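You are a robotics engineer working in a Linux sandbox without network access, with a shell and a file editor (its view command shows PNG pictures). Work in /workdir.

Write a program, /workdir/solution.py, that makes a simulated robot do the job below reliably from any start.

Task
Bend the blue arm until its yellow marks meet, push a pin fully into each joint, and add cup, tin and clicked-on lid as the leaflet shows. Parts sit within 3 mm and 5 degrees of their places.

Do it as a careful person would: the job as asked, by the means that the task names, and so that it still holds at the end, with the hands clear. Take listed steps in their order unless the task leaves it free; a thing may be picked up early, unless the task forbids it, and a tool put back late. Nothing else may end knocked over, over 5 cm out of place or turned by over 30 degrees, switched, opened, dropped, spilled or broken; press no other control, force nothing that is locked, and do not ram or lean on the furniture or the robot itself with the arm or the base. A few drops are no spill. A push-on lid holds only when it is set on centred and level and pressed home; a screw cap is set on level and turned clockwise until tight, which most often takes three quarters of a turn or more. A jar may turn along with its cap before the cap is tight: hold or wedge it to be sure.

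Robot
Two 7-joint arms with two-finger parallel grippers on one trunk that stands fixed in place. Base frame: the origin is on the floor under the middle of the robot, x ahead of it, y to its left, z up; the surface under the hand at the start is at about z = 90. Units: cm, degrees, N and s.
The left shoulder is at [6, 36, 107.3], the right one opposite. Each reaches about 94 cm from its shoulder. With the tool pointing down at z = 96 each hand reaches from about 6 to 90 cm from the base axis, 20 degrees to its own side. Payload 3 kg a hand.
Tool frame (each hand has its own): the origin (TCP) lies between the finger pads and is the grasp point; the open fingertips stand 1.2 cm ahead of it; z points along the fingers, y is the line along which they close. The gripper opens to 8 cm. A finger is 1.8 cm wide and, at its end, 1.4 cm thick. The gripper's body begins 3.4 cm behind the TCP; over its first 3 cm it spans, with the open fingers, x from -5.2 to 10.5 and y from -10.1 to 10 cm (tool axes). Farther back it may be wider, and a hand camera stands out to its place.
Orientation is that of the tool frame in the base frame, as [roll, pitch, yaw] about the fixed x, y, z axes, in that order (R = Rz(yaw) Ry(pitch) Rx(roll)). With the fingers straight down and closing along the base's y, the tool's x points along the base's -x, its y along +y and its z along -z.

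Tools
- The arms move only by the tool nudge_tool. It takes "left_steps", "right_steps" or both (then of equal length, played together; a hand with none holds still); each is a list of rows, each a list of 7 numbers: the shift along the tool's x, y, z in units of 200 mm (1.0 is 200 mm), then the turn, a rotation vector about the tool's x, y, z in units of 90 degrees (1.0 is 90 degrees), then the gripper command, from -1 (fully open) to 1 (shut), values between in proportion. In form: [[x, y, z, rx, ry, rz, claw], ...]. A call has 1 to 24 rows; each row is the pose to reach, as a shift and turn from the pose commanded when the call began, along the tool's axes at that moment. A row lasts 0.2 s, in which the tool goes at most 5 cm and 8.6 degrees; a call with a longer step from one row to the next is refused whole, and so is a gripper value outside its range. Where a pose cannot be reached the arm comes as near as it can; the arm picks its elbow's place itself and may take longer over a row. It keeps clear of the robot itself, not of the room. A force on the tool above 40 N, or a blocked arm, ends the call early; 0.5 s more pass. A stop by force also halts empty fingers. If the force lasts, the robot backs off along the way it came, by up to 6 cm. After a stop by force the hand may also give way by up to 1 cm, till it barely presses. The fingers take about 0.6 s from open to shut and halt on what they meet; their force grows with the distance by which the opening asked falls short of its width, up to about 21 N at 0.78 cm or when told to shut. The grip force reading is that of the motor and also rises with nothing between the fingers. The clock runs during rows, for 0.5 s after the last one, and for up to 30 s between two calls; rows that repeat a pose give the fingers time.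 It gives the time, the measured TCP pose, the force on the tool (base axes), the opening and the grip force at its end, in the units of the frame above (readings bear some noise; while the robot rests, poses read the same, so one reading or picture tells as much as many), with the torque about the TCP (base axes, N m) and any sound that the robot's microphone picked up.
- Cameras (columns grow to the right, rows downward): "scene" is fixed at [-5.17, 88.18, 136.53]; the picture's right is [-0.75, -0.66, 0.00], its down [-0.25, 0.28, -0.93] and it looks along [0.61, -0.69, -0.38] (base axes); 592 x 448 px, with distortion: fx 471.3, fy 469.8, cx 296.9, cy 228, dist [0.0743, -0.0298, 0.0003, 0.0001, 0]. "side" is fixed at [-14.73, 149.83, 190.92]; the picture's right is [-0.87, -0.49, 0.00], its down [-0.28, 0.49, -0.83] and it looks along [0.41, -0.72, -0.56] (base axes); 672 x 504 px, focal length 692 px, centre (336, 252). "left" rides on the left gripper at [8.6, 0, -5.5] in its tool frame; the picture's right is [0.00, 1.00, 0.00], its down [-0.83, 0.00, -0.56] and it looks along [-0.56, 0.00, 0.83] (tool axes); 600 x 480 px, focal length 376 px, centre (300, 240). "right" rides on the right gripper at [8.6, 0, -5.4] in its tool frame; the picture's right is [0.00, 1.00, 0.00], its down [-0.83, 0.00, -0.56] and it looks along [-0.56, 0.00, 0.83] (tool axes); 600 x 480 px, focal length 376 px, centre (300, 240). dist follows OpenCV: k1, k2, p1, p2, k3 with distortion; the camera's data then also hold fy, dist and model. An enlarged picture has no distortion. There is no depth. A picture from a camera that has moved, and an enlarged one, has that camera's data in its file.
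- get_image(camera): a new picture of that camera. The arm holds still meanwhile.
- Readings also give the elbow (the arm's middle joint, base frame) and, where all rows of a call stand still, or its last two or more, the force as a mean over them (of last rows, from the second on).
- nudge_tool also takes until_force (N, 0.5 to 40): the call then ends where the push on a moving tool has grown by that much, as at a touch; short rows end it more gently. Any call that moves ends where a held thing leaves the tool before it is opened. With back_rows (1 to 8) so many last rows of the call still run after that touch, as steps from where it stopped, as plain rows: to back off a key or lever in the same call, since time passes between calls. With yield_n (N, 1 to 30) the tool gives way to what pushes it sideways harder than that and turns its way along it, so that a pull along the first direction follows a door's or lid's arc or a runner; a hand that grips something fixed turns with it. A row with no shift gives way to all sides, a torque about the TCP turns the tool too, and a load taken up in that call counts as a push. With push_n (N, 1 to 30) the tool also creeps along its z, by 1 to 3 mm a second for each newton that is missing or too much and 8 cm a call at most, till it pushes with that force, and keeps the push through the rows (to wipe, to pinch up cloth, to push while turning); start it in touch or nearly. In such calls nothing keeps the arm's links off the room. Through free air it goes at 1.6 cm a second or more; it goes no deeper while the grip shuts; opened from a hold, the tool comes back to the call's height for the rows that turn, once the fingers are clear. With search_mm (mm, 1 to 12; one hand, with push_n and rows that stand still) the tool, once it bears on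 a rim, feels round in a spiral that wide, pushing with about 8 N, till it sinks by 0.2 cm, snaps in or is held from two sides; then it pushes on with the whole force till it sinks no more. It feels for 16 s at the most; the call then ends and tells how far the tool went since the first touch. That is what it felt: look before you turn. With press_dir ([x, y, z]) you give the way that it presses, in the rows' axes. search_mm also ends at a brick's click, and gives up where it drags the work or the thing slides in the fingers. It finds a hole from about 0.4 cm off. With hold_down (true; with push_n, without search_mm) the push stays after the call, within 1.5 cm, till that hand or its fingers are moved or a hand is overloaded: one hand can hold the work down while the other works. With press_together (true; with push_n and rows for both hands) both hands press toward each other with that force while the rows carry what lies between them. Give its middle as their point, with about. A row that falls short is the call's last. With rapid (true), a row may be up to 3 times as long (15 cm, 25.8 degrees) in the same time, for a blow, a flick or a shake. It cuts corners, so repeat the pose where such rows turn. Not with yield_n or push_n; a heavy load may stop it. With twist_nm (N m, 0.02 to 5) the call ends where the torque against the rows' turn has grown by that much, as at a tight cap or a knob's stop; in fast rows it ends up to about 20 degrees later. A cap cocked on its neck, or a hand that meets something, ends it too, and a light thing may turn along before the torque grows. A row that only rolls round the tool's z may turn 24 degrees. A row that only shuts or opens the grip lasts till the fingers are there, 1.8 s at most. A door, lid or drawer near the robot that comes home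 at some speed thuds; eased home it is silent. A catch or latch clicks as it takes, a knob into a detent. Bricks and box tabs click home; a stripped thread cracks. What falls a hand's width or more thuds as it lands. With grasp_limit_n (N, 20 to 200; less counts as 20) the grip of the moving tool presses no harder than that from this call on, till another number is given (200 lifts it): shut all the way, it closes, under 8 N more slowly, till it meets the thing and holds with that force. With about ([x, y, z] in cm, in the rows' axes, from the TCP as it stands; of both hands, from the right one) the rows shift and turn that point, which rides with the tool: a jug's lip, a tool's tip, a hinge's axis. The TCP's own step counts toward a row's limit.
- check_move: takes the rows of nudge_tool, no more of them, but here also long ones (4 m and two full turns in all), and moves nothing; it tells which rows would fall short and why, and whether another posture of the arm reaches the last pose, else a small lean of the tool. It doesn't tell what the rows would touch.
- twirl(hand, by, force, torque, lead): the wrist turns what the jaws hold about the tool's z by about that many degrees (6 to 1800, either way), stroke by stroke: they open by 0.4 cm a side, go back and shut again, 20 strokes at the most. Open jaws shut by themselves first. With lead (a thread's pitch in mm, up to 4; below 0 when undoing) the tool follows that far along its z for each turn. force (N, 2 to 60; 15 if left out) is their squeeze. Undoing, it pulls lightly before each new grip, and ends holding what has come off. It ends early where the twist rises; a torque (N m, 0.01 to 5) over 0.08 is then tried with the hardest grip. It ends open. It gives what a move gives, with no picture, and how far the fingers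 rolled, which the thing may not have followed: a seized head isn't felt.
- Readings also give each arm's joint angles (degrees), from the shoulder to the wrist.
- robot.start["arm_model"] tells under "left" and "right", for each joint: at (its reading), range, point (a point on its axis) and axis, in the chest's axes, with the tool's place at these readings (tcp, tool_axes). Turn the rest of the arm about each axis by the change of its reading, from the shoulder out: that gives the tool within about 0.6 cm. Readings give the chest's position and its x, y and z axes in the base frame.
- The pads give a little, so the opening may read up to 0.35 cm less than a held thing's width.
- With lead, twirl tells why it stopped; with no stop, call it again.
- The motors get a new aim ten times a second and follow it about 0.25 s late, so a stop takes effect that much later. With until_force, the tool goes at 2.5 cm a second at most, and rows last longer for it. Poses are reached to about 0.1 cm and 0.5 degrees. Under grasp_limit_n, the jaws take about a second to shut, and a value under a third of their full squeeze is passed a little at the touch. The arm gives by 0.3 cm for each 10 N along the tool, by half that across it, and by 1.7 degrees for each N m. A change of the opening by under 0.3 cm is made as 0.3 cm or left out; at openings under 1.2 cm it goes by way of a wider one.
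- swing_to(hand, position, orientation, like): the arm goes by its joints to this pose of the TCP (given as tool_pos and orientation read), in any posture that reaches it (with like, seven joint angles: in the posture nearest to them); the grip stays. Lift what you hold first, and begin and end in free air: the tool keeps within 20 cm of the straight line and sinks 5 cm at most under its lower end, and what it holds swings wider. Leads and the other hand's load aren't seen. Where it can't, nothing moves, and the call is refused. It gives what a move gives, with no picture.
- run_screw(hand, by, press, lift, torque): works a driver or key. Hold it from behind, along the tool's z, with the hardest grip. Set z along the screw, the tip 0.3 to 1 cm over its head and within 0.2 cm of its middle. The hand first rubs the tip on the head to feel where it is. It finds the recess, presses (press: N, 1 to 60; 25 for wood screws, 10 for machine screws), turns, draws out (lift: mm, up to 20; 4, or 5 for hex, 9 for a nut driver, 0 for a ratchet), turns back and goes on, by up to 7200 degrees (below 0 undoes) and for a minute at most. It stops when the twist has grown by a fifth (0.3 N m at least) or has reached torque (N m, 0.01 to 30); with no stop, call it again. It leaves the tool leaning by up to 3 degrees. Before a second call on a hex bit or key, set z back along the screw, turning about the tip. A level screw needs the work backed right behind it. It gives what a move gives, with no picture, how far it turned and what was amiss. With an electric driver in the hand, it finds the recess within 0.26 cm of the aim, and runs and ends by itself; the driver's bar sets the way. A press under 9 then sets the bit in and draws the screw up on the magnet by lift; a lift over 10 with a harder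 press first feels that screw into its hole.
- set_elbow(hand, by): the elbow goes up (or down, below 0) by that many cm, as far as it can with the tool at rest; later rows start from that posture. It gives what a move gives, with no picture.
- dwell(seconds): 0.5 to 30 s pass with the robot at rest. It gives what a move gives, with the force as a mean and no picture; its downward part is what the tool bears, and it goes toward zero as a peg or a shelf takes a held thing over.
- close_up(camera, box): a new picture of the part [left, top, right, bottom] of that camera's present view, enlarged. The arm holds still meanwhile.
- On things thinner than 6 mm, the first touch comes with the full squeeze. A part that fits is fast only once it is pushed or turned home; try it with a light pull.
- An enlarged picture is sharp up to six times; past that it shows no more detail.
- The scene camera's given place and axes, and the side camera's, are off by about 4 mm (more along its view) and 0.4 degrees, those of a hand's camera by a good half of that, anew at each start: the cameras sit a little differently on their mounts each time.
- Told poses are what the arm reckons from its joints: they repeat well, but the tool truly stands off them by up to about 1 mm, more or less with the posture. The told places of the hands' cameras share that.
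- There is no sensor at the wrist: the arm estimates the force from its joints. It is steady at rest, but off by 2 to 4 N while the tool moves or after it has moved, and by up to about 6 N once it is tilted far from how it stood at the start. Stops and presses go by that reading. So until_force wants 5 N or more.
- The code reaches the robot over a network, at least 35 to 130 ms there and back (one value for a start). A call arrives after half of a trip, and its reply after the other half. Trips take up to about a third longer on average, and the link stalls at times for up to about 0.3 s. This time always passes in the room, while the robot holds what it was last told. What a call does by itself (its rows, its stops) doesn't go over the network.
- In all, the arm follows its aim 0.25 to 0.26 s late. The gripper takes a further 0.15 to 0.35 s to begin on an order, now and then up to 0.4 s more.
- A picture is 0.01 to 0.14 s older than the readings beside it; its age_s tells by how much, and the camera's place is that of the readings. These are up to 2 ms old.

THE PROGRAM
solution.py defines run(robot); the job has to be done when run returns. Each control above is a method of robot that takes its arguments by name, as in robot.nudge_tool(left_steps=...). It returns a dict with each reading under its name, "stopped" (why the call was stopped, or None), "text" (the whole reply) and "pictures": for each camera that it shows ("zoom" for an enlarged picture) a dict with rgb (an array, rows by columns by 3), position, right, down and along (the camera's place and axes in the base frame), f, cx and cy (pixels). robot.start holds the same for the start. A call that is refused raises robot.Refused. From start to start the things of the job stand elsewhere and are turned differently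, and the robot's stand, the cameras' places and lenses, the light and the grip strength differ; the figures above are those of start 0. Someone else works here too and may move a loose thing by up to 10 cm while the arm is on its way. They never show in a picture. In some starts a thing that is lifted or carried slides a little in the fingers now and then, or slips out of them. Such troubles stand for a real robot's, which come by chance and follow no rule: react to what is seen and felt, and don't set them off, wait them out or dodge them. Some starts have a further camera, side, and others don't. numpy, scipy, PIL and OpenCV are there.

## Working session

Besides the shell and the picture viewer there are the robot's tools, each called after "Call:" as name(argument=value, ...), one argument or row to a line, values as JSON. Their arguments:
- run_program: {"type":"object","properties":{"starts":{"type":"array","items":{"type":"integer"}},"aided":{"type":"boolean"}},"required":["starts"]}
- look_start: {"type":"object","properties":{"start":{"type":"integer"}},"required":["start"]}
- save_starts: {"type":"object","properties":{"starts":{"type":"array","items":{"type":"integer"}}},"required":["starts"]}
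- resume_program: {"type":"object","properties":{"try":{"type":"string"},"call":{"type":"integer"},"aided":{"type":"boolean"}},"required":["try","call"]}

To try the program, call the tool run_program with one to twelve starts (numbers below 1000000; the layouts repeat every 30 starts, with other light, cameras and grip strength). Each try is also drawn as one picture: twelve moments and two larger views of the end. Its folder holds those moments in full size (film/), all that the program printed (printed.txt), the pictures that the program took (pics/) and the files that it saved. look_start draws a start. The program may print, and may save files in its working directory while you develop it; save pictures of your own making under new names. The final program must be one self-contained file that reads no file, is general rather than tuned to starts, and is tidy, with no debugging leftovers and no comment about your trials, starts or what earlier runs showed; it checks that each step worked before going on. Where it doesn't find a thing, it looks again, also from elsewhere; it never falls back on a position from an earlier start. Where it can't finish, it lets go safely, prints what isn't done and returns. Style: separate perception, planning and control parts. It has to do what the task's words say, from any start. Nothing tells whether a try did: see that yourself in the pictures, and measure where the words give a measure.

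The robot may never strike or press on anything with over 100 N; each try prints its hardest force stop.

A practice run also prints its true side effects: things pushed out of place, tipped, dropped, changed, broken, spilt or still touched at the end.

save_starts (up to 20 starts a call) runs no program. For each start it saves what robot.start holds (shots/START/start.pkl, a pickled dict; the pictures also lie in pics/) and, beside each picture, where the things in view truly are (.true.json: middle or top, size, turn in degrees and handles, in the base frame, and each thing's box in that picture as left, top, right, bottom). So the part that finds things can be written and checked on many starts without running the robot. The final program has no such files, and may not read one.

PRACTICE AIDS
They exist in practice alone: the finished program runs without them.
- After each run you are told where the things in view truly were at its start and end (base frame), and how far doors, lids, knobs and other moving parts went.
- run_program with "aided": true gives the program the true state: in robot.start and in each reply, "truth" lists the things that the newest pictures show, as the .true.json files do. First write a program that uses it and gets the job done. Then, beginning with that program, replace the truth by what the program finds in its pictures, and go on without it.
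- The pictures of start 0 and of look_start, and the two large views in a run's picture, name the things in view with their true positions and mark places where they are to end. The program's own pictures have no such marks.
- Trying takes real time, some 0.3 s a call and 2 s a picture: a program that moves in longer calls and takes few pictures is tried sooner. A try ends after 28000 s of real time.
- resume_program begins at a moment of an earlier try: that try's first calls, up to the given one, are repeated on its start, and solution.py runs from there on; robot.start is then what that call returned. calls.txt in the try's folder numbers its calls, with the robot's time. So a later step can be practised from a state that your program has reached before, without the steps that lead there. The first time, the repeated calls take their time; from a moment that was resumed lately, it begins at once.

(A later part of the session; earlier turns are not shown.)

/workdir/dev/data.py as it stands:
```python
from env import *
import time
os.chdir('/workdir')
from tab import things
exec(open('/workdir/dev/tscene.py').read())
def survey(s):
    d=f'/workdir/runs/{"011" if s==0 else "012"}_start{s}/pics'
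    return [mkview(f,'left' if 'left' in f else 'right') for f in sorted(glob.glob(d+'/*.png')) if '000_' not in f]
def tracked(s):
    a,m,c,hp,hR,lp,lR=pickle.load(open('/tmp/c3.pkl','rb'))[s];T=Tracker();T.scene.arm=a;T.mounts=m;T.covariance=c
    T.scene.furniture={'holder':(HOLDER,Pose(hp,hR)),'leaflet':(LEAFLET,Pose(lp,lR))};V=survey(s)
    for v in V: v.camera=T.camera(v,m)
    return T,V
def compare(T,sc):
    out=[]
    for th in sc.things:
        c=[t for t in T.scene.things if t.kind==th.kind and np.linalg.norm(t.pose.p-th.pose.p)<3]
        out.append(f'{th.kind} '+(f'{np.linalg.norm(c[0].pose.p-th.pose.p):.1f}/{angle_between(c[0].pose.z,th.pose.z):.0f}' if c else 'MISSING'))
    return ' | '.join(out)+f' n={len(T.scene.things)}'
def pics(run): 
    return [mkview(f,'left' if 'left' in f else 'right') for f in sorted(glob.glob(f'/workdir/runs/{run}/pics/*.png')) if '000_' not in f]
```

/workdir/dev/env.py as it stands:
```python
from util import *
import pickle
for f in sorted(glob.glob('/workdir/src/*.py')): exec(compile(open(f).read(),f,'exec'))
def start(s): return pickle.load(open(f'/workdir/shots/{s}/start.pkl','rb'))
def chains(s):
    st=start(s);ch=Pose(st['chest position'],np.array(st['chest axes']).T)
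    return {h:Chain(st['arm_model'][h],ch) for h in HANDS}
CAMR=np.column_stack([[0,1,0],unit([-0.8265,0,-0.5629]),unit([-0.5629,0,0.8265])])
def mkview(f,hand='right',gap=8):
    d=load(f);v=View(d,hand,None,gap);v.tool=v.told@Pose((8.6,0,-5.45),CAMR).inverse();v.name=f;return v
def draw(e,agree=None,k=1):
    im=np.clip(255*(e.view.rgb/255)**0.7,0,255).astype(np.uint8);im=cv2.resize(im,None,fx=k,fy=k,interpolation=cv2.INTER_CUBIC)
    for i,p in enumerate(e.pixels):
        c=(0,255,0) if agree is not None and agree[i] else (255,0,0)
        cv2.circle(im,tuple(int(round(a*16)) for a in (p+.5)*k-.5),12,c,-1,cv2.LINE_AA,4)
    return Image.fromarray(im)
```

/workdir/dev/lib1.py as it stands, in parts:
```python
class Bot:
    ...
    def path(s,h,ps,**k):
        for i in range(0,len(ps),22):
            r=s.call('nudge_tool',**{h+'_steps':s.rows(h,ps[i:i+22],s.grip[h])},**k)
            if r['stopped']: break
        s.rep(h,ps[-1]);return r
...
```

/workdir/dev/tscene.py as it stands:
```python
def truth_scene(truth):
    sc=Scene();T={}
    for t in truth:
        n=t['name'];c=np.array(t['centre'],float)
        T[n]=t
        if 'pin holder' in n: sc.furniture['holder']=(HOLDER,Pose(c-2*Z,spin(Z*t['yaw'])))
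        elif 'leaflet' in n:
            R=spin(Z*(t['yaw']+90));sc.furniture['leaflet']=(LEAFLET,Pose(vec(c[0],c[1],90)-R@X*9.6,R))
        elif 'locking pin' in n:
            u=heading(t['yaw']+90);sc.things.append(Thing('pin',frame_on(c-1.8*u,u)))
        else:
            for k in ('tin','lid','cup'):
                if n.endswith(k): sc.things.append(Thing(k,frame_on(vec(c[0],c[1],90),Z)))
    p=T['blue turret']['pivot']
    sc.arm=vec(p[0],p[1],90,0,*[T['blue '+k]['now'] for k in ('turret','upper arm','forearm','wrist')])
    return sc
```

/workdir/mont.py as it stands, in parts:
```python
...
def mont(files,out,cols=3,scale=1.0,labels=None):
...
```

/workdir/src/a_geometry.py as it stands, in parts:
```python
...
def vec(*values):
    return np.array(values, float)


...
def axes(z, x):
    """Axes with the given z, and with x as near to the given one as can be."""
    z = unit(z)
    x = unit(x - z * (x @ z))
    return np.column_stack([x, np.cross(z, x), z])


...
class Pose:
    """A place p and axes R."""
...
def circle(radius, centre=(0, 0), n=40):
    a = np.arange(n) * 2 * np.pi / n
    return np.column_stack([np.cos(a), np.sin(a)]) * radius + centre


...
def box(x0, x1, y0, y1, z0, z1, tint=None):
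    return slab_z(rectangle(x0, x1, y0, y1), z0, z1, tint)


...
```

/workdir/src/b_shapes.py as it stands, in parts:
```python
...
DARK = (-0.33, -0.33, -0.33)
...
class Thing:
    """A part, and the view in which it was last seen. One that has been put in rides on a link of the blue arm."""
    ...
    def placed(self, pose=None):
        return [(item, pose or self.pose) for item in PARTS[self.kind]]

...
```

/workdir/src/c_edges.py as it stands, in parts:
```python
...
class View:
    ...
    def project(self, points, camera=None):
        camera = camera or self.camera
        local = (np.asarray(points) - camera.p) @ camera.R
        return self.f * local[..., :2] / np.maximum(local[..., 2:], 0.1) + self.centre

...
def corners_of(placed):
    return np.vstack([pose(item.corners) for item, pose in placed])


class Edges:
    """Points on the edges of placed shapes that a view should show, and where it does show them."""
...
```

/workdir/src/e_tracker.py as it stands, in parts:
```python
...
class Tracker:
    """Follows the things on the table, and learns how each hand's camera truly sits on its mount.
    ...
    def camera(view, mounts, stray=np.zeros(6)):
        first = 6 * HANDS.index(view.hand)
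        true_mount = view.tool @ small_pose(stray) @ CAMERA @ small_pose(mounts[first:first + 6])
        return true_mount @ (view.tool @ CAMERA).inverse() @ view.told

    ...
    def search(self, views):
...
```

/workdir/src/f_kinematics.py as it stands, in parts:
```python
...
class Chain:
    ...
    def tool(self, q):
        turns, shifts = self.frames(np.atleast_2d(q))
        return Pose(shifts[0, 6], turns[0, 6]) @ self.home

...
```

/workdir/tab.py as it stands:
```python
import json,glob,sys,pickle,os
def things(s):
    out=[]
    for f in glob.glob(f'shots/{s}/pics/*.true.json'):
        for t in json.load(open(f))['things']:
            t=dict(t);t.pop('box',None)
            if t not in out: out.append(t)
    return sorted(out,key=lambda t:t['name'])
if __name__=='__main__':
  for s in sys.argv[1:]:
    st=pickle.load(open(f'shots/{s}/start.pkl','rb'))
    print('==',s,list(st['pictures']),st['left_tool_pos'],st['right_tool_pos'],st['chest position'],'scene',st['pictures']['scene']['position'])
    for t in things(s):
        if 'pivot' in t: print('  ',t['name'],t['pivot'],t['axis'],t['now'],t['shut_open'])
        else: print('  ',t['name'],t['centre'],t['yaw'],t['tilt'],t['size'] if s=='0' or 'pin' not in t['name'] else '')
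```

```bash
cd /workdir && cut -c1-220 runs/016_start1/log.txt | tail -n +8
```

```text
bend 0 left [7 1 18 116 39 35 -62] 2.12 2
  look True [63.56 8.75 90.03 -0.01 30.09 30.10 -60.31 45.70] (24 10 53 64 11) [0.92 1.00 0.77 0.84 1.00] ()
  turned -29.95 [-4.70 -6.90 -0.90] [-0.12 -0.04 0.10]
  from right [35.58 2.69 120.03] [19 -12 28 119 -15 58 55] 0.58
  look True [63.54 8.64 90.02 -0.02 0.19 30.13 -60.08 45.76] (252 78 176 87 120) [0.96 0.92 0.98 0.98 0.92] ()
bend 1 left [10 6 9 106 42 61 -90] 0.67 2
  look True [63.61 8.68 90.01 -0.03 0.27 30.17 -60.09 45.73] (44 10 56 64 11) [0.80 0.90 0.77 0.81 0.82] ()
  turned -30.14 [-2.90 -6.10 -4.70] [0.07 -0.18 0.46]
  from right [35.64 2.56 120.01] [-8 -18 51 119 -4 56 48] 0.60
  look True [63.57 8.64 90.04 -0.04 0.23 -0.23 -59.99 45.71] (250 78 177 50) [0.98 0.91 0.97 0.82] ()
bend 2 right [-22 26 61 67 -10 91 -56] 1.71 3
  look True [63.48 8.59 90.09 -0.06 0.17 -0.21 -60.11 45.63] (79 9 43 49 16) [0.97 0.67 0.86 0.76 0.94] ()
  turned 60.11 [0.10 -3.60 3.60] [-0.05 -0.02 -0.11]
  from left [35.50 2.53 120.09] [22 -19 21 127 -10 52 46] 0.56
  look True [63.55 8.67 89.95 -0.04 -0.11 -0.25 0.79 45.42] (252 78 170 111 153) [0.96 0.85 0.98 0.73 0.89] ()
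bend 3 right [9 8 -7 126 82 68 -115] 1.44 4
  look False [63.55 8.67 89.95 -0.04 -0.11 -0.25 0.79 45.42] (174 70 45 51 76) [0.76 0.80 0.07 0.67 0.84] ((pin [47.48 45.43 90.80]))
  turned -45.35 [-1.00 -5.90 -0.90] [0.12 -0.10 -0.05]
  from left [35.54 2.74 119.95] [21 -19 21 127 -9 52 45] 0.55
  look True [63.53 8.66 89.95 -0.04 -0.37 -0.50 0.41 0.26] (254 78 170 107 172) [0.95 0.87 0.95 0.78 0.79] ((pin [47.48 45.43 90.80]))
pick pin [55.62 51.23 90.80] left [2 -4 -22 134 17 44 -75] 0.88 [-0.97 -0.00 0.26] 1.60 (0 0)
  look False [63.53 8.66 89.95 -0.04 -0.37 -0.50 0.41 0.26] (46) [0.76] ((pin [47.48 45.43 90.80]))
  seen True [55.68 51.19 90.80] [0.76 -0.65 0.00]
  grip 1.47 [-0.90 0.10 0.70]
  look True [63.50 8.58 90.03 -0.02 -0.39 -0.49 0.41 0.25] (76 40 5) [0.74 1.00 0.60] ((pin [47.48 45.43 90.80]))
  held 0.92 23 ([-0.75 0.14 1.88] [-0.80 -0.02 0.59]) ([0.00 0.00 0.85] [-0.97 -0.00 0.26])
place pin [15 -6 -0 135 79 36 73] 2.15 (240 1 1.00) [60.64 13.37 95.85]
  look False [63.50 8.58 90.03 -0.02 -0.39 -0.49 0.41 0.25] (176 42 21) [0.91 0.33 0.43] ((pin [47.48 45.43 90.80]))
  held 0.88 28 ([-2.85 0.11 3.29] [-0.98 -0.03 0.20]) ([-0.75 0.14 1.88] [-0.80 -0.02 0.59])
SETBACK the way is no longer free
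place pin [16 -13 -2 146 130 42 36] 1.80 (225 1 1.00) [60.62 13.29 95.93]
  look True [63.40 8.54 89.97 -0.00 -0.07 -0.41 0.40 0.54] (141 36 94 32 90) [0.99 0.64 0.91 0.66 0.86] ((pin [47.48 45.43 90.80]))
  held 0.76 19 ([-3.03 0.01 3.55] [-0.99 -0.12 0.11]) ([-2.85 0.11 3.29] [-0.98 -0.03 0.20])
  look True [63.42 8.55 89.98 -0.00 -0.05 -0.42 0.39 0.57] (118 55 53 15 77) [0.97 0.80 0.85 0.93 0.91] ((pin [47.48 45.43 90.80]))
  held 0.71 30 ([-3.24 0.05 3.73] [-0.99 -0.09 0.06]) ([-3.03 0.01 3.55] [-0.99 -0.12 0.11])
  in False 0.04 [-4.10 1.70 -0.70] [60.51 13.24 95.88]
  pressed False -0.28 [-3.80 0.20 -1.60] 
  look True [63.42 8.56 89.98 0.00 -0.04 -0.40 0.38 0.57] (176 57 97 42 89) [0.95 0.77 0.92 0.69 0.78] ((pin [47.48 45.43 90.80]))
  left 0.20 10 None
pick pin [47.54 36.72 90.80] left [-35 -28 32 154 36 44 -66] 1.63 [-0.97 -0.00 0.26] 1.60 (0 0)
  look True [63.48 8.49 89.98 0.00 -0.05 -0.39 0.38 0.58] (112 27) [0.93 1.00] ()
  seen True [47.71 35.12 90.80] [0.87 -0.50 0.00]
  grip 1.47 [-0.90 -0.30 0.70]
  look True [63.47 8.55 90.00 0.00 -0.05 -0.39 0.38 0.58] (117 30 8) [0.84 1.00 1.00] ()
  held 0.82 28 ([-0.30 0.10 1.26] [-1.00 -0.05 0.02]) ([0.00 0.00 0.85] [-0.97 -0.00 0.26])
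place pin [-22 -6 38 140 81 61 -36] 2.39 (300 0 1.00) [60.37 8.90 102.35]
  look True [63.43 8.58 89.94 0.01 -0.06 -0.38 0.35 0.56] (133 7 17 33 148) [0.89 1.00 1.00 0.70 0.72] ()
  held 1.00 17 ([-0.60 0.10 1.69] [-0.80 -0.06 0.59]) ([-0.30 0.10 1.26] [-1.00 -0.05 0.02])
  look False [63.43 8.58 89.94 0.01 -0.06 -0.38 0.35 0.56] (135 65 41 54 146) [0.93 0.95 0.68 0.30 0.78] ()
  held 0.84 21 ([0.67 0.10 0.35] [-0.92 -0.04 0.40]) ([-0.60 0.10 1.69] [-0.80 -0.06 0.59])
SETBACK the way is no longer free
place pin [-18 -14 48 144 96 28 -38] 1.92 (315 0 2.00) [60.38 8.92 102.30]
  look True [63.47 8.53 89.93 0.01 -0.06 -0.38 0.32 0.70] (213 60 26 52 149) [0.93 0.98 0.88 0.52 0.76] ()
  held 1.00 29 ([0.19 0.15 0.71] [-0.97 -0.01 0.25]) ([0.67 0.10 0.35] [-0.92 -0.04 0.40])
  look True [63.41 8.56 89.92 0.00 -0.07 -0.39 0.30 0.71] (188 56 17 42 125) [0.96 0.98 0.76 0.67 0.89] ()
  held 0.84 36 ([-0.49 0.17 1.28] [-0.99 -0.03 -0.10]) ([0.19 0.15 0.71] [-0.97 -0.01 0.25])
SETBACK the way is no longer free
place pin [-21 -3 35 137 74 66 -34] 2.68 (300 0 1.00) [60.36 8.90 102.29]
  look True [63.44 8.58 89.95 0.01 -0.07 -0.39 0.29 0.70] (117 6 7 29 148) [0.99 1.00 1.00 0.76 0.86] ()
  held 0.61 27 ([-0.71 0.17 1.46] [-0.99 -0.03 -0.13]) ([-0.49 0.17 1.28] [-0.99 -0.03 -0.10])
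  look True [63.41 8.56 89.94 0.02 -0.08 -0.40 0.28 0.71] (130 18 24 48 148) [0.98 1.00 0.92 0.85 0.80] ()
  held 0.85 34 ([-0.59 0.17 1.34] [-0.99 0.01 -0.16]) ([-0.71 0.17 1.46] [-0.99 -0.03 -0.13])
  in True 1.80 [-3.40 0.40 -0.40] [60.36 8.90 102.31]
SETBACK the pin did not go in
place pin [-20 -1 34 134 70 68 -35] 2.85 (300 0 1.00) [60.36 8.90 102.31]
  look True [63.45 8.54 89.94 0.02 -0.08 -0.40 0.28 0.72] (111 5 4 22 145) [0.99 1.00 0.75 0.82 0.77] ()
  held 0.75 27 ([-2.20 0.19 2.90] [-1.00 0.00 0.09]) ([-0.59 0.17 1.34] [-0.99 0.01 -0.16])
  look True [63.44 8.53 89.93 0.02 -0.08 -0.41 0.28 0.72] (154 29 21 55 147) [0.97 0.97 0.81 0.71 0.77] ()
  held 0.93 41 ([-3.21 0.14 3.81] [-1.00 -0.01 -0.00]) ([-2.20 0.19 2.90] [-1.00 0.00 0.09])
  in False 0.04 [-3.10 1.90 -3.40] [60.39 8.88 102.30]
  pressed False -0.32 [-3.50 -0.30 -0.10] 
  look True [63.47 8.57 89.95 0.02 -0.08 -0.41 0.27 0.73] (134 39 45 27 119) [0.99 0.92 0.98 0.67 0.80] ()
  left 0.11 6 None
pick pin [49.95 18.32 90.80] left [-21 -11 42 137 10 52 -71] 1.08 [-1.00 -0.00 -0.00] 1.60 (0 0)
  look True [63.46 8.57 89.98 0.03 -0.08 -0.41 0.27 0.73] (177 30) [0.90 1.00] ()
  seen True [50.04 18.27 90.80] [0.08 -1.00 0.00]
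  grip 1.49 [0.60 0.70 1.00]
  look True [63.45 8.58 90.01 0.03 -0.09 -0.41 0.27 0.73] (81 4 2) [0.95 0.75 1.00] ()
  held 0.97 38 ([0.40 -0.02 0.40] [-0.99 0.00 0.15]) ([0.00 0.00 0.63] [-1.00 -0.00 -0.00])
place pin [-6 -19 31 129 61 52 -4] 1.94 (315 0 1.50) [60.42 3.54 118.25]
  look True [63.46 8.57 89.90 0.03 -0.09 -0.41 0.28 0.71] (136 38 90 43 169) [0.98 0.89 0.80 0.93 0.85] ()
  held 0.98 41 ([0.23 0.11 0.41] [-1.00 0.00 -0.00]) ([0.40 -0.02 0.40] [-0.99 0.00 0.15])
  look True [63.44 8.59 89.90 0.03 -0.10 -0.41 0.29 0.70] (121 2 52 47 169) [0.96 1.00 0.96 0.91 0.87] ()
  held 0.94 32 ([0.17 0.09 0.46] [-1.00 -0.00 -0.00]) ([0.23 0.11 0.41] [-1.00 0.00 -0.00])
  in False 0.05 [-3.20 -2.60 0.60] [60.38 3.55 118.20]
  pressed False -0.07 [-8.60 -0.90 -0.10] 
  look True [63.48 8.57 89.89 0.03 -0.09 -0.41 0.29 0.70] (136 17 41 64 170) [0.99 0.59 0.80 0.78 0.71] ()
  left 1.00 6 None
pick pin [68.37 23.81 90.80] left [9 26 -0 88 8 79 30] 1.75 [0.97 0.00 0.26] 1.60 (0 0)
  look True [63.41 8.55 89.90 0.04 -0.09 -0.41 0.29 0.70] (83) [0.96] ()
  seen True [68.37 23.83 90.80] [-0.93 -0.37 0.00]
  grip 1.47 [1.20 -0.90 0.20]
  look True [63.43 8.54 89.91 0.03 -0.09 -0.42 0.29 0.70] (82) [0.96] ()
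  held 0.94 47 ([-1.53 0.11 1.67] [1.00 -0.01 -0.06]) ([-0.00 0.00 0.85] [0.97 0.00 0.26])
place pin [20 -11 0 140 -10 64 71] 1.01 (345 0 0.00) [46.27 25.27 90.80]
  look False [63.43 8.54 89.91 0.03 -0.09 -0.42 0.29 0.70] (0) [0.00] ()
  held 0.90 46 ([-1.96 0.11 1.93] [0.99 0.00 -0.12]) ([-1.53 0.11 1.67] [1.00 -0.01 -0.06])
  look False [63.43 8.54 89.91 0.03 -0.09 -0.42 0.29 0.70] (0) [0.00] ()
  held 0.82 42 ([-2.11 0.10 2.00] [1.00 0.01 -0.05]) ([-1.96 0.11 1.93] [0.99 0.00 -0.12])
  in False 0.04 [2.00 -0.50 -0.10] [46.27 25.27 90.80]
  look False [63.43 8.54 89.91 0.03 -0.09 -0.42 0.29 0.70] (0) [0.00] ()
  left 0.39 32 None
pick pin [44.39 24.38 90.80] left [62 -23 -48 143 -6 62 -124] 1.23 [-0.97 -0.00 0.26] 1.60 (0 0)
  look False [63.43 8.54 89.91 0.03 -0.09 -0.42 0.29 0.70] (0) [0.00] ()
  seen True [44.50 24.41 90.80] [-0.76 -0.65 0.00]
  grip 1.49 [-0.50 1.00 0.20]
  look False [63.43 8.54 89.91 0.03 -0.09 -0.42 0.29 0.70] (0) [0.00] ()
  held 0.87 34 ([-0.72 -0.03 1.50] [-0.95 -0.04 -0.30]) ([0.00 0.00 0.85] [-0.97 -0.00 0.26])
place pin [51 -14 -27 142 -32 63 -92] 0.55 (345 0 0.00) [46.27 25.27 90.80]
  look False [63.43 8.54 89.91 0.03 -0.09 -0.42 0.29 0.70] (0) [0.00] ()
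  held 0.81 35 ([-2.95 -0.01 3.56] [-1.00 -0.05 0.04]) ([-0.72 -0.03 1.50] [-0.95 -0.04 -0.30])
  look False [63.43 8.54 89.91 0.03 -0.09 -0.42 0.29 0.70] (0) [0.00] ()
  held 0.76 39 ([-4.44 0.01 5.06] [-1.00 -0.03 -0.09]) ([-2.95 -0.01 3.56] [-1.00 -0.05 0.04])
  in False 0.02 [0.90 -1.50 -0.50] [46.27 25.27 90.80]
  look False [63.43 8.54 89.91 0.03 -0.09 -0.42 0.29 0.70] (19) [1.00] ()
  left 0.22 17 None
pick pin [47.56 45.05 90.80] left [46 -16 -58 134 -10 70 -159] 0.58 [-0.97 -0.00 0.26] 1.60 (0 0)
  look False [63.43 8.54 89.91 0.03 -0.09 -0.42 0.29 0.70] (0) [0.00] ()
  seen True [47.64 44.97 90.80] [-0.96 -0.29 0.00]
  grip 0.00 [0.50 -1.30 1.10]
  look False [63.43 8.54 89.91 0.03 -0.09 -0.42 0.29 0.70] (0) [0.00] ()
SETBACK the pin is not between the fingers
pick pin [31.17 19.55 90.80] right [33 25 35 96 -5 75 -141] 0.98 [-0.97 -0.00 0.26] 1.60 (0 0)
  look False [63.43 8.54 89.91 0.03 -0.09 -0.42 0.29 0.70] (0) [0.00] ()
  seen True [31.20 19.57 90.80] [-0.87 -0.49 0.00]
  grip 1.47 [-1.30 -0.60 0.30]
  look False [63.43 8.54 89.91 0.03 -0.09 -0.42 0.29 0.70] (0) [0.00] ()
  held 0.83 35 ([-0.50 -0.07 1.13] [-1.00 -0.03 -0.08]) ([0.00 0.00 0.85] [-0.97 -0.00 0.26])
place pin [27 16 27 112 -13 52 -121] 0.71 (0 0 0.00) [43.80 12.00 90.80]
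  look False [63.43 8.54 89.91 0.03 -0.09 -0.42 0.29 0.70] (0) [0.00] ()
  held 1.00 21 ([0.01 -0.04 0.74] [-0.97 -0.00 0.25]) ([-0.50 -0.07 1.13] [-1.00 -0.03 -0.08])
SETBACK the way is no longer free
place pin [22 -12 12 140 40 28 6] 2.30 (30 0 2.00) [60.36 -5.23 106.88]
  look True [63.48 8.58 89.93 0.04 -0.09 -0.41 0.29 0.69] (226 53 95 0 24) [0.87 0.94 0.91 0.00 0.92] ()
  held 1.00 25 ([0.16 0.05 0.71] [-0.97 -0.01 0.25]) ([0.01 -0.04 0.74] [-0.97 -0.00 0.25])
  look True [63.44 8.56 89.96 0.04 -0.09 -0.40 0.29 0.69] (218 53 77 7 23) [0.85 1.00 1.00 1.00 0.87] ()
  held 0.93 26 ([0.22 0.05 0.66] [-0.97 0.00 0.25]) ([0.16 0.05 0.71] [-0.97 -0.01 0.25])
  in False 0.02 [0.00 0.00 1.10] [60.38 -5.21 106.92]
  pressed False -0.26 [-2.80 -1.00 2.00] 
  look True [63.48 8.56 89.97 0.04 -0.08 -0.39 0.27 0.68] (226 53 78 28 83) [0.84 0.92 0.90 1.00 0.89] ()
  left 1.00 31 ([0.00 0.10 -0.70] [-0.01 -0.03 1.00])
pick tin [50.08 -26.72 90.00] right [5 -16 6 138 2 58 10] 0.39 [-0.00 -0.00 -1.00] 4.00 (180 0)
  look False [63.48 8.56 89.97 0.04 -0.08 -0.39 0.27 0.68] (30) [1.00] ()
  seen True [50.13 -26.97 90.00] [0.00 0.00 1.00]
  grip 3.82 [-0.40 0.60 1.10]
  look True [63.44 8.65 89.96 0.04 -0.08 -0.39 0.27 0.68] (55) [1.00] ()
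  held 0.87 85 ([-0.02 0.00 6.03] [-0.01 0.01 -1.00]) ([0.00 0.00 5.95] [-0.00 -0.00 -1.00])
place tin [8 9 16 91 -2 80 -21] 1.63 (225 0 0.00) [62.19 -11.76 101.54]
  look False [63.44 8.65 89.96 0.04 -0.08 -0.39 0.27 0.68] (159 26 33 12 83) [0.88 0.69 0.88 0.00 0.24] ()
  held 0.94 90 ([-0.04 0.05 5.98] [-0.01 0.00 -1.00]) ([-0.02 0.00 6.03] [-0.01 0.01 -1.00])
  look False [63.44 8.65 89.96 0.04 -0.08 -0.39 0.27 0.68] (151 26 20 0 60) [0.97 0.81 0.85 0.00 0.27] ()
  held 0.86 83 ([-0.06 -0.03 6.01] [-0.01 0.01 -1.00]) ([-0.04 0.05 5.98] [-0.01 0.00 -1.00])
  in False -0.01 [-0.50 0.20 2.50] [62.16 -11.67 101.53]
  look True [63.47 8.46 90.00 0.03 -0.07 -0.38 0.26 0.69] (150 32 4 44 64) [0.79 0.97 0.50 0.77 0.86] ()
  left 0.81 82 ([0.02 0.21 -0.43] [0.01 -0.01 1.00])
pick lid [62.77 -24.94 90.00] right [7 7 4 115 -0 57 -64] 0.40 [-0.00 -0.00 -1.00] 1.76 (255 0)
  look True [63.41 8.59 90.04 0.03 -0.07 -0.38 0.26 0.69] (122) [0.88] ()
  seen True [62.81 -24.97 90.00] [-0.00 -0.00 1.00]
  grip 1.68 [-1.50 -0.90 4.60]
  look True [63.44 8.64 89.99 0.03 -0.07 -0.37 0.25 0.69] (59) [0.98] ()
  held 0.93 71 ([0.02 0.04 3.44] [0.04 -0.00 -1.00]) ([0.00 0.00 3.35] [-0.00 -0.00 -1.00])
place lid [13 10 12 88 -4 83 -65] 2.10 (270 0 0.00) [62.19 -11.93 107.58]
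  look True [63.54 8.50 89.95 0.03 -0.04 -0.36 0.24 0.70] (114 0 19 20 58) [0.73 0.00 0.95 0.60 0.55] ()
  held 0.93 71 ([-0.02 0.01 3.43] [0.02 -0.00 -1.00]) ([0.02 0.04 3.44] [0.04 -0.00 -1.00])
  look False [63.54 8.50 89.95 0.03 -0.04 -0.36 0.24 0.70] (97 1 12 2 56) [0.98 1.00 1.00 0.00 0.36] ()
  held 0.95 71 ([0.03 0.06 3.43] [0.02 0.00 -1.00]) ([-0.02 0.01 3.43] [0.02 -0.00 -1.00])
  in False -0.00 [0.00 -0.90 1.70] [62.26 -11.89 107.52]
  lid False [62.33 -11.84 110.82] [0.01 -0.03 -0.13] [-0.10 -0.40 1.80] 
  lid False [62.33 -11.84 110.67] [0.01 -0.03 -0.28] [-0.10 -0.30 1.80] 
  lid False [62.32 -11.84 110.58] [-0.00 -0.02 -0.37] [-0.10 -0.60 3.40] 
  lid False [62.32 -11.80 110.40] [-0.00 0.02 -0.55] [-0.10 -0.30 4.70] 
  lid False [62.34 -11.82 110.25] [0.02 0.00 -0.70] [-0.20 -0.50 5.00] 
  lid False [62.33 -11.80 110.13] [0.01 0.02 -0.82] [0.10 -0.20 4.90] 
  lid False [62.32 -11.78 110.05] [-0.00 0.05 -0.90] [0.00 -0.30 4.90] 
  lid False [62.31 -11.74 109.87] [-0.01 0.09 -1.08] [0.10 0.10 5.00] 
  lid False [62.31 -11.83 109.65] [-0.01 -0.01 -1.30] [-0.20 -0.10 4.90] 
  lid False [62.34 -11.84 109.51] [0.02 -0.02 -1.44] [0.20 -0.70 4.10] 
  lid False [62.31 -11.85 109.35] [-0.01 -0.03 -1.60] [0.30 -0.80 3.50] 
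  lid False [62.31 -11.86 109.18] [-0.01 -0.04 -1.77] [0.10 -1.20 4.00] 
  look True [63.46 8.59 89.98 0.03 -0.04 -0.36 0.24 0.70] (211 31 39 38 51) [0.94 0.90 0.72 0.55 0.51] ()
  left 0.52 67 ([-0.03 0.45 2.20] [0.01 -0.06 1.00])
pick cup [58.10 -44.12 90.00] right [-13 0 -6 125 40 64 -115] 1.72 [-0.57 -0.00 -0.82] 5.00 (255 0)
  look False [63.46 8.59 89.98 0.03 -0.04 -0.36 0.24 0.70] (222 66 42 28 50) [0.89 0.79 0.55 0.32 0.16] ()
  seen False [58.10 -44.12 90.00] [0.00 -0.00 1.00]
  grip 5.02 [-0.30 0.30 1.30]
  look False [63.46 8.59 89.98 0.03 -0.04 -0.36 0.24 0.70] (97 14 7 6) [0.57 0.00 1.00 0.33] ()
  held 0.97 65 ([3.00 0.08 3.71] [-0.58 0.00 -0.82]) ([2.70 0.00 3.85] [-0.57 -0.00 -0.82])
place cup [-16 -14 -10 141 31 72 -130] 0.60 (270 0 0.00) [45.00 -45.00 90.00]
  look True [63.42 8.61 90.07 0.02 -0.04 -0.35 0.24 0.70] (135 8) [0.92 0.88] ()
  held 0.94 62 ([3.01 0.04 3.70] [-0.58 0.00 -0.81]) ([3.00 0.08 3.71] [-0.58 0.00 -0.82])
  look True [63.42 8.60 90.08 0.01 -0.03 -0.35 0.24 0.70] (71) [0.93] ()
  held 0.97 65 ([3.00 0.06 3.67] [-0.58 0.00 -0.81]) ([3.01 0.04 3.70] [-0.58 0.00 -0.81])
  in False 0.01 [1.10 -1.00 2.10] [45.00 -45.00 90.00]
  look False [63.42 8.60 90.08 0.01 -0.03 -0.35 0.24 0.70] (221 55 52 5 41) [0.92 0.84 0.60 0.60 0.10] ()
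  left 1.00 66 ([-0.04 -0.01 -0.05] [-0.00 0.00 1.00])
pick cup [45.00 -45.00 90.00] right [-16 -15 -10 140 30 74 -129] 1.40 [-0.57 -0.00 -0.82] 5.00 (270 0)
  look True [63.48 8.60 90.06 0.01 -0.03 -0.35 0.23 0.70] (221 64 55 5 8) [0.92 0.88 0.56 0.40 0.25] ()
  seen False [45.00 -45.00 90.00] [0.00 0.00 1.00]
  grip 4.98 [0.30 -0.70 2.00]
  look True [63.43 8.60 90.05 0.00 -0.03 -0.35 0.23 0.70] (138 35 0 0 11) [0.91 0.83 0.00 0.00 0.00] ()
  held 0.90 57 ([2.70 0.06 3.86] [-0.58 -0.00 -0.81]) ([2.70 0.00 3.85] [-0.57 -0.00 -0.82])
place cup [-59 -54 91 128 45 34 25] 3.12 (165 1 0.00) [57.63 -4.90 90.83]
  look True [63.46 8.60 89.95 0.00 -0.03 -0.34 0.23 0.70] (90 34 0 0 22) [0.88 0.88 0.00 0.00 0.14] ()
  held 0.94 60 ([2.80 0.06 3.82] [-0.58 -0.00 -0.82]) ([2.70 0.06 3.86] [-0.58 -0.00 -0.81])
  look True [63.44 8.64 89.99 0.01 -0.03 -0.34 0.23 0.70] (86 19) [0.90 0.68] ()
  held 1.00 64 ([2.83 0.05 3.81] [-0.58 -0.00 -0.81]) ([2.80 0.06 3.82] [-0.58 -0.00 -0.82])
  in False 0.02 [-0.90 -0.90 1.70] [57.64 -4.86 90.74]
  look False [63.44 8.64 89.99 0.01 -0.03 -0.34 0.23 0.70] (75 34 0 27 50) [0.95 0.85 0.00 0.04 0.08] ()
  left 1.00 64 ([0.02 0.02 -0.06] [-0.01 0.01 1.00])
  from right [35.44 2.65 119.99] [-39 -48 68 118 34 64 21] 0.37
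  look False [63.44 8.64 89.99 0.01 -0.03 -0.34 0.23 0.70] (243 66 134 108 130) [0.97 0.91 0.34 0.06 0.12] ()
```

View /workdir/runs/016_start1/film.png

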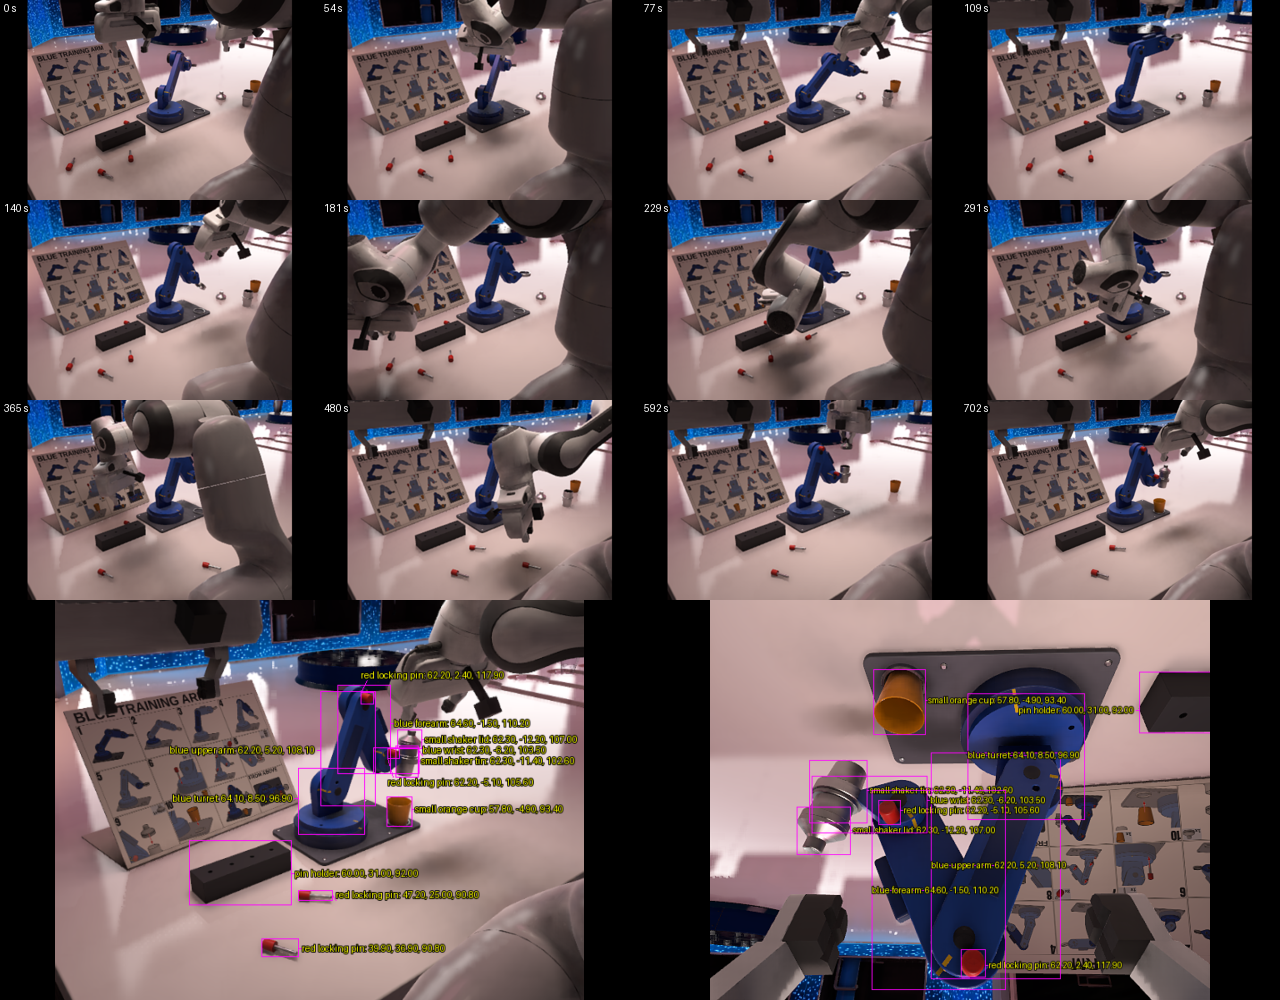

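```bash
cd /workdir && ls runs/016_start1/pics/*.png | xargs -n1 basename | tr '\n' ' '; cat > dev/v1.py <<'EOF'
from data import *
V=pics(sys.argv[1]);ims=[];lab=[]
for v in V:
    n=int(os.path.basename(v.name)[:3])
    if n in map(int,sys.argv[2:]):
        im=Image.fromarray(np.clip(255*(v.rgb/255)**0.7,0,255).astype(np.uint8)).crop((200,260,400,460)).resize((400,400),Image.BICUBIC);ims.append(im);lab.append(str(n))
mont(ims,'/tmp/m.png',3,1,lab)
EOF
```

```text
000_left.png 000_right.png 000_scene.png 000_side.png 006_right.png 008_right.png 010_right.png 014_left.png 017_left.png 019_left.png 022_left.png 037_right.png 041_left.png 054_right.png 057_right.png 078_left.png 083_right.png 095_left.png 097_left.png 106_left.png 108_left.png 112_left.png 114_left.png 125_left.png 127_left.png 135_left.png 137_left.png 140_left.png 143_left.png 145_left.png 149_left.png 151_left.png 157_left.png 160_left.png 170_left.png 172_left.png 180_left.png 182_left.png 184_left.png 194_left.png 198_left.png 205_left.png 209_left.png 211_left.png 217_left.png 220_left.png 227_left.png 229_left.png 232_left.png 238_left.png 240_left.png 250_left.png 255_right.png 263_right.png 265_right.png 268_right.png 270_right.png 280_right.png 282_right.png 290_right.png 293_right.png 295_right.png 303_right.png 306_right.png 313_right.png 317_right.png 319_right.png 337_right.png 340_right.png 347_right.png 349_right.png 351_right.png 357_right.png 360_right.png 367_right.png 371_right.png 373_right.png 380_right.png 382_right.png 
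```

```bash
cd /workdir/dev && python3 v1.py 016_start1 106 108 112 114 135 137 
```

```text
(no output)
```

View /tmp/m.png

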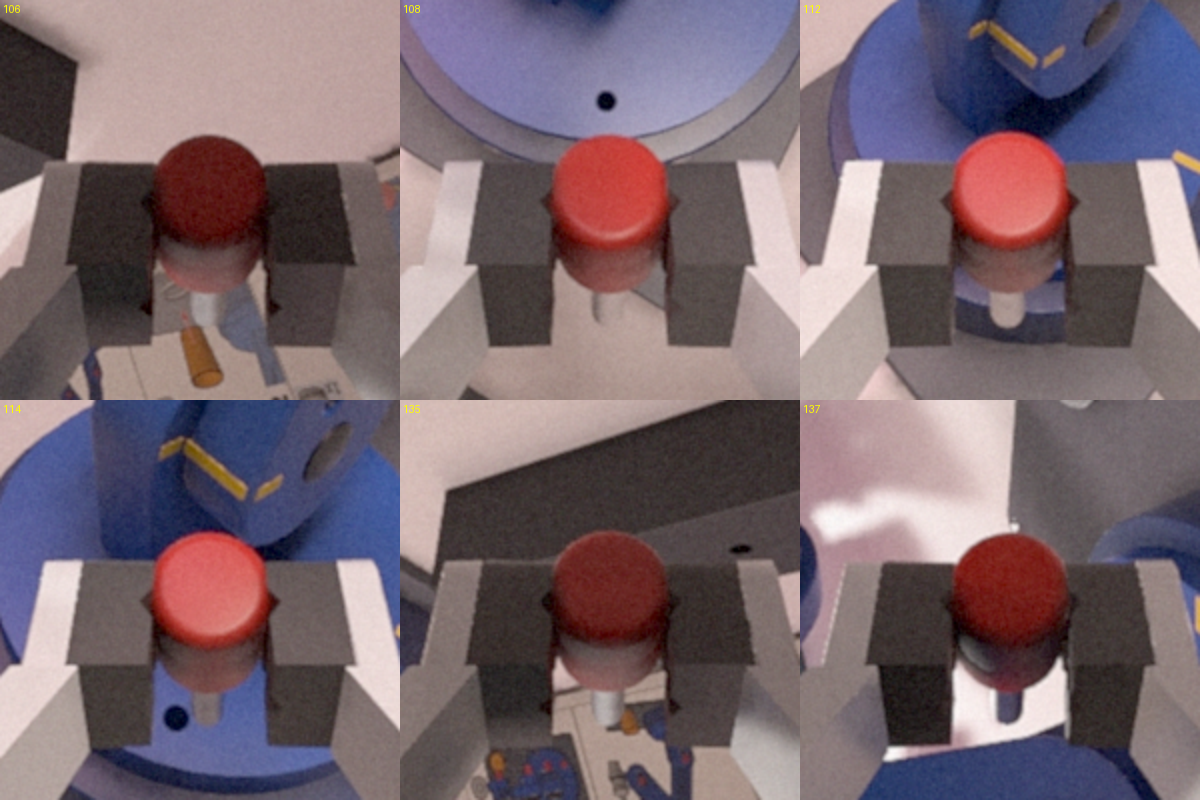

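```bash
cd /workdir && python3 - <<'EOF'
import json,glob
from tab import things
for t in things('1'):
    if any(k in t['name'] for k in('tin','lid','cup','pin')): print({k:v for k,v in t.items()})
EOF
cat > dev/c10.py <<'EOF'
from data import *
V={int(os.path.basename(v.name)[:3]):v for v in pics('016_start1')}
T=Tracker();T.scene.arm=vec(63.45,8.55,89.95,0,0,-.4,.3,.6)
T.mounts=vec(0.10,0.11,-0.48,-0.08,-0.14,-0.04,-0.06,-0.11,0.07,-0.12,-0.31,0.18)
seat=Pose((0,0,.85),axes(vec(-.966,0,.259),-Z))
ims=[]
for n in (106,108,112,114,135,137):
    v=V[n];v.gap=1.47;v.camera=T.camera(v,T.mounts);th=Thing('pin',v.tool@seat)
    e=Edges(v,th.placed(),(),0.1);e.search(0.2)
    ims.append(draw(e,e.found,4).crop((1000,1250,1400,1750)))
mont(ims,'/tmp/m.png',3,1)
EOF
cd dev; python3 c10.py; grep survey ../runs/016_start1/log.txt | cut -c1-150
```

```text
{'name': 'pin holder', 'centre': [60.0, 31.0, 92.0], 'size': [17.0, 5.0, 4.0], 'yaw': -90.0, 'tilt': 0, 'foot_top_z': [90.0, 94.0]}
{'name': 'red locking pin', 'centre': [49.3, 34.1, 90.8], 'size': [1.6, 1.6, 5.4], 'yaw': -120.0, 'tilt': 90, 'foot_top_z': [90.0, 91.6]}
{'name': 'red locking pin', 'centre': [66.8, 23.2, 90.8], 'size': [1.6, 1.6, 5.4], 'yaw': 108.0, 'tilt': 90, 'foot_top_z': [90.0, 91.6]}
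{'name': 'red locking pin', 'centre': [45.9, 44.4, 90.8], 'size': [1.6, 1.6, 5.4], 'yaw': 107.0, 'tilt': 90, 'foot_top_z': [90.0, 91.6]}
{'name': 'red locking pin', 'centre': [57.0, 49.9, 90.8], 'size': [1.6, 1.6, 5.4], 'yaw': -131.0, 'tilt': 90, 'foot_top_z': [90.0, 91.6]}
{'name': 'small orange cup', 'centre': [58.2, -44.5, 92.6], 'size': [5.1, 5.0, 5.2], 'yaw': -43.0, 'tilt': 0, 'foot_top_z': [90.0, 95.2]}
{'name': 'small shaker lid', 'centre': [62.9, -25.0, 91.7], 'size': [4.7, 4.7, 3.4], 'yaw': 82.0, 'tilt': 0, 'foot_top_z': [90.0, 93.4]}
{'name': 'small shaker tin', 'centre': [50.2, -27.0, 93.5], 'size': [4.7, 4.7, 7.0], 'yaw': 150.0, 'tilt': 0, 'foot_top_z': [90.0, 97.0]}
survey [63.56 8.61 90.00 -0.04 30.09 30.08 -60.31 45.68] [0.08 0.06 -0.34 -0.13 -0.13 -0.15 -0.15 -0.07 0.09 -0.13 -0.27 0.13] ((cup [58.11 -44.55 90.
```

View /tmp/m.png

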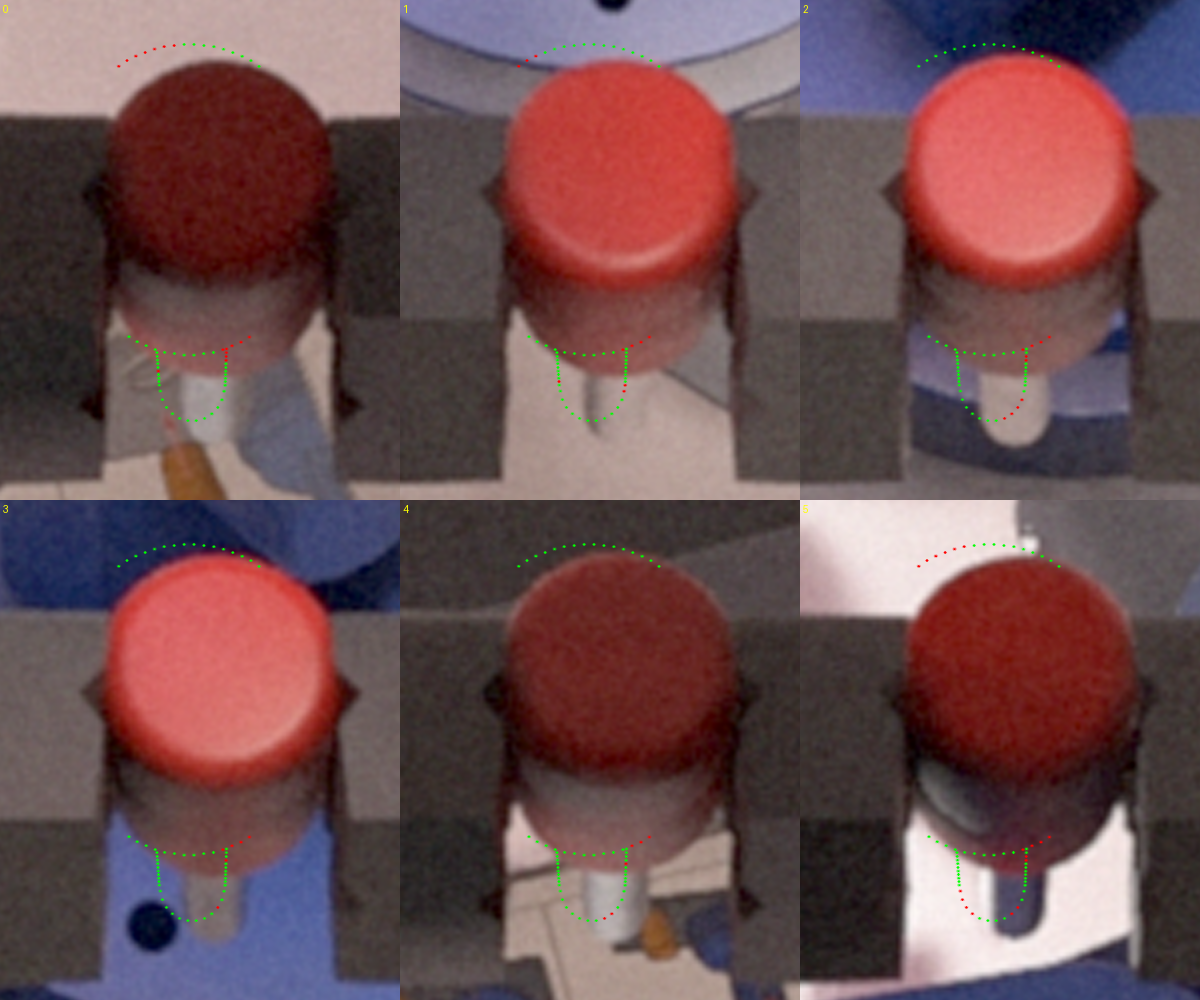

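```bash
cd /workdir/dev && cat > c11.py <<'EOF'
from data import *
ims=[]
for s,k in ((1,0),(5,1),(7,3)):
    v=survey(s)[k]
    pl=[(box(-.9,.9,*sorted((sg*4,sg*5.4)),-.7,1.2,DARK),v.tool) for sg in (1,-1)]
    im=np.clip(255*(v.rgb/255)**0.6,0,255).astype(np.uint8);K=4;im=cv2.resize(im,None,fx=K,fy=K,interpolation=cv2.INTER_CUBIC)
    for p in v.project(corners_of(pl)): cv2.circle(im,tuple(int(round(a)) for a in (p+.5)*K-.5),3,(0,255,0),-1)
    im=Image.fromarray(im);ims+=[im.crop((260,1340,760,1860)),im.crop((1640,1340,2140,1860))]
mont([ims[i] for i in (0,2,4,1,3,5)],'/tmp/m.png',3,.85)
EOF
python3 c11.py
```

```text
(no output)
```

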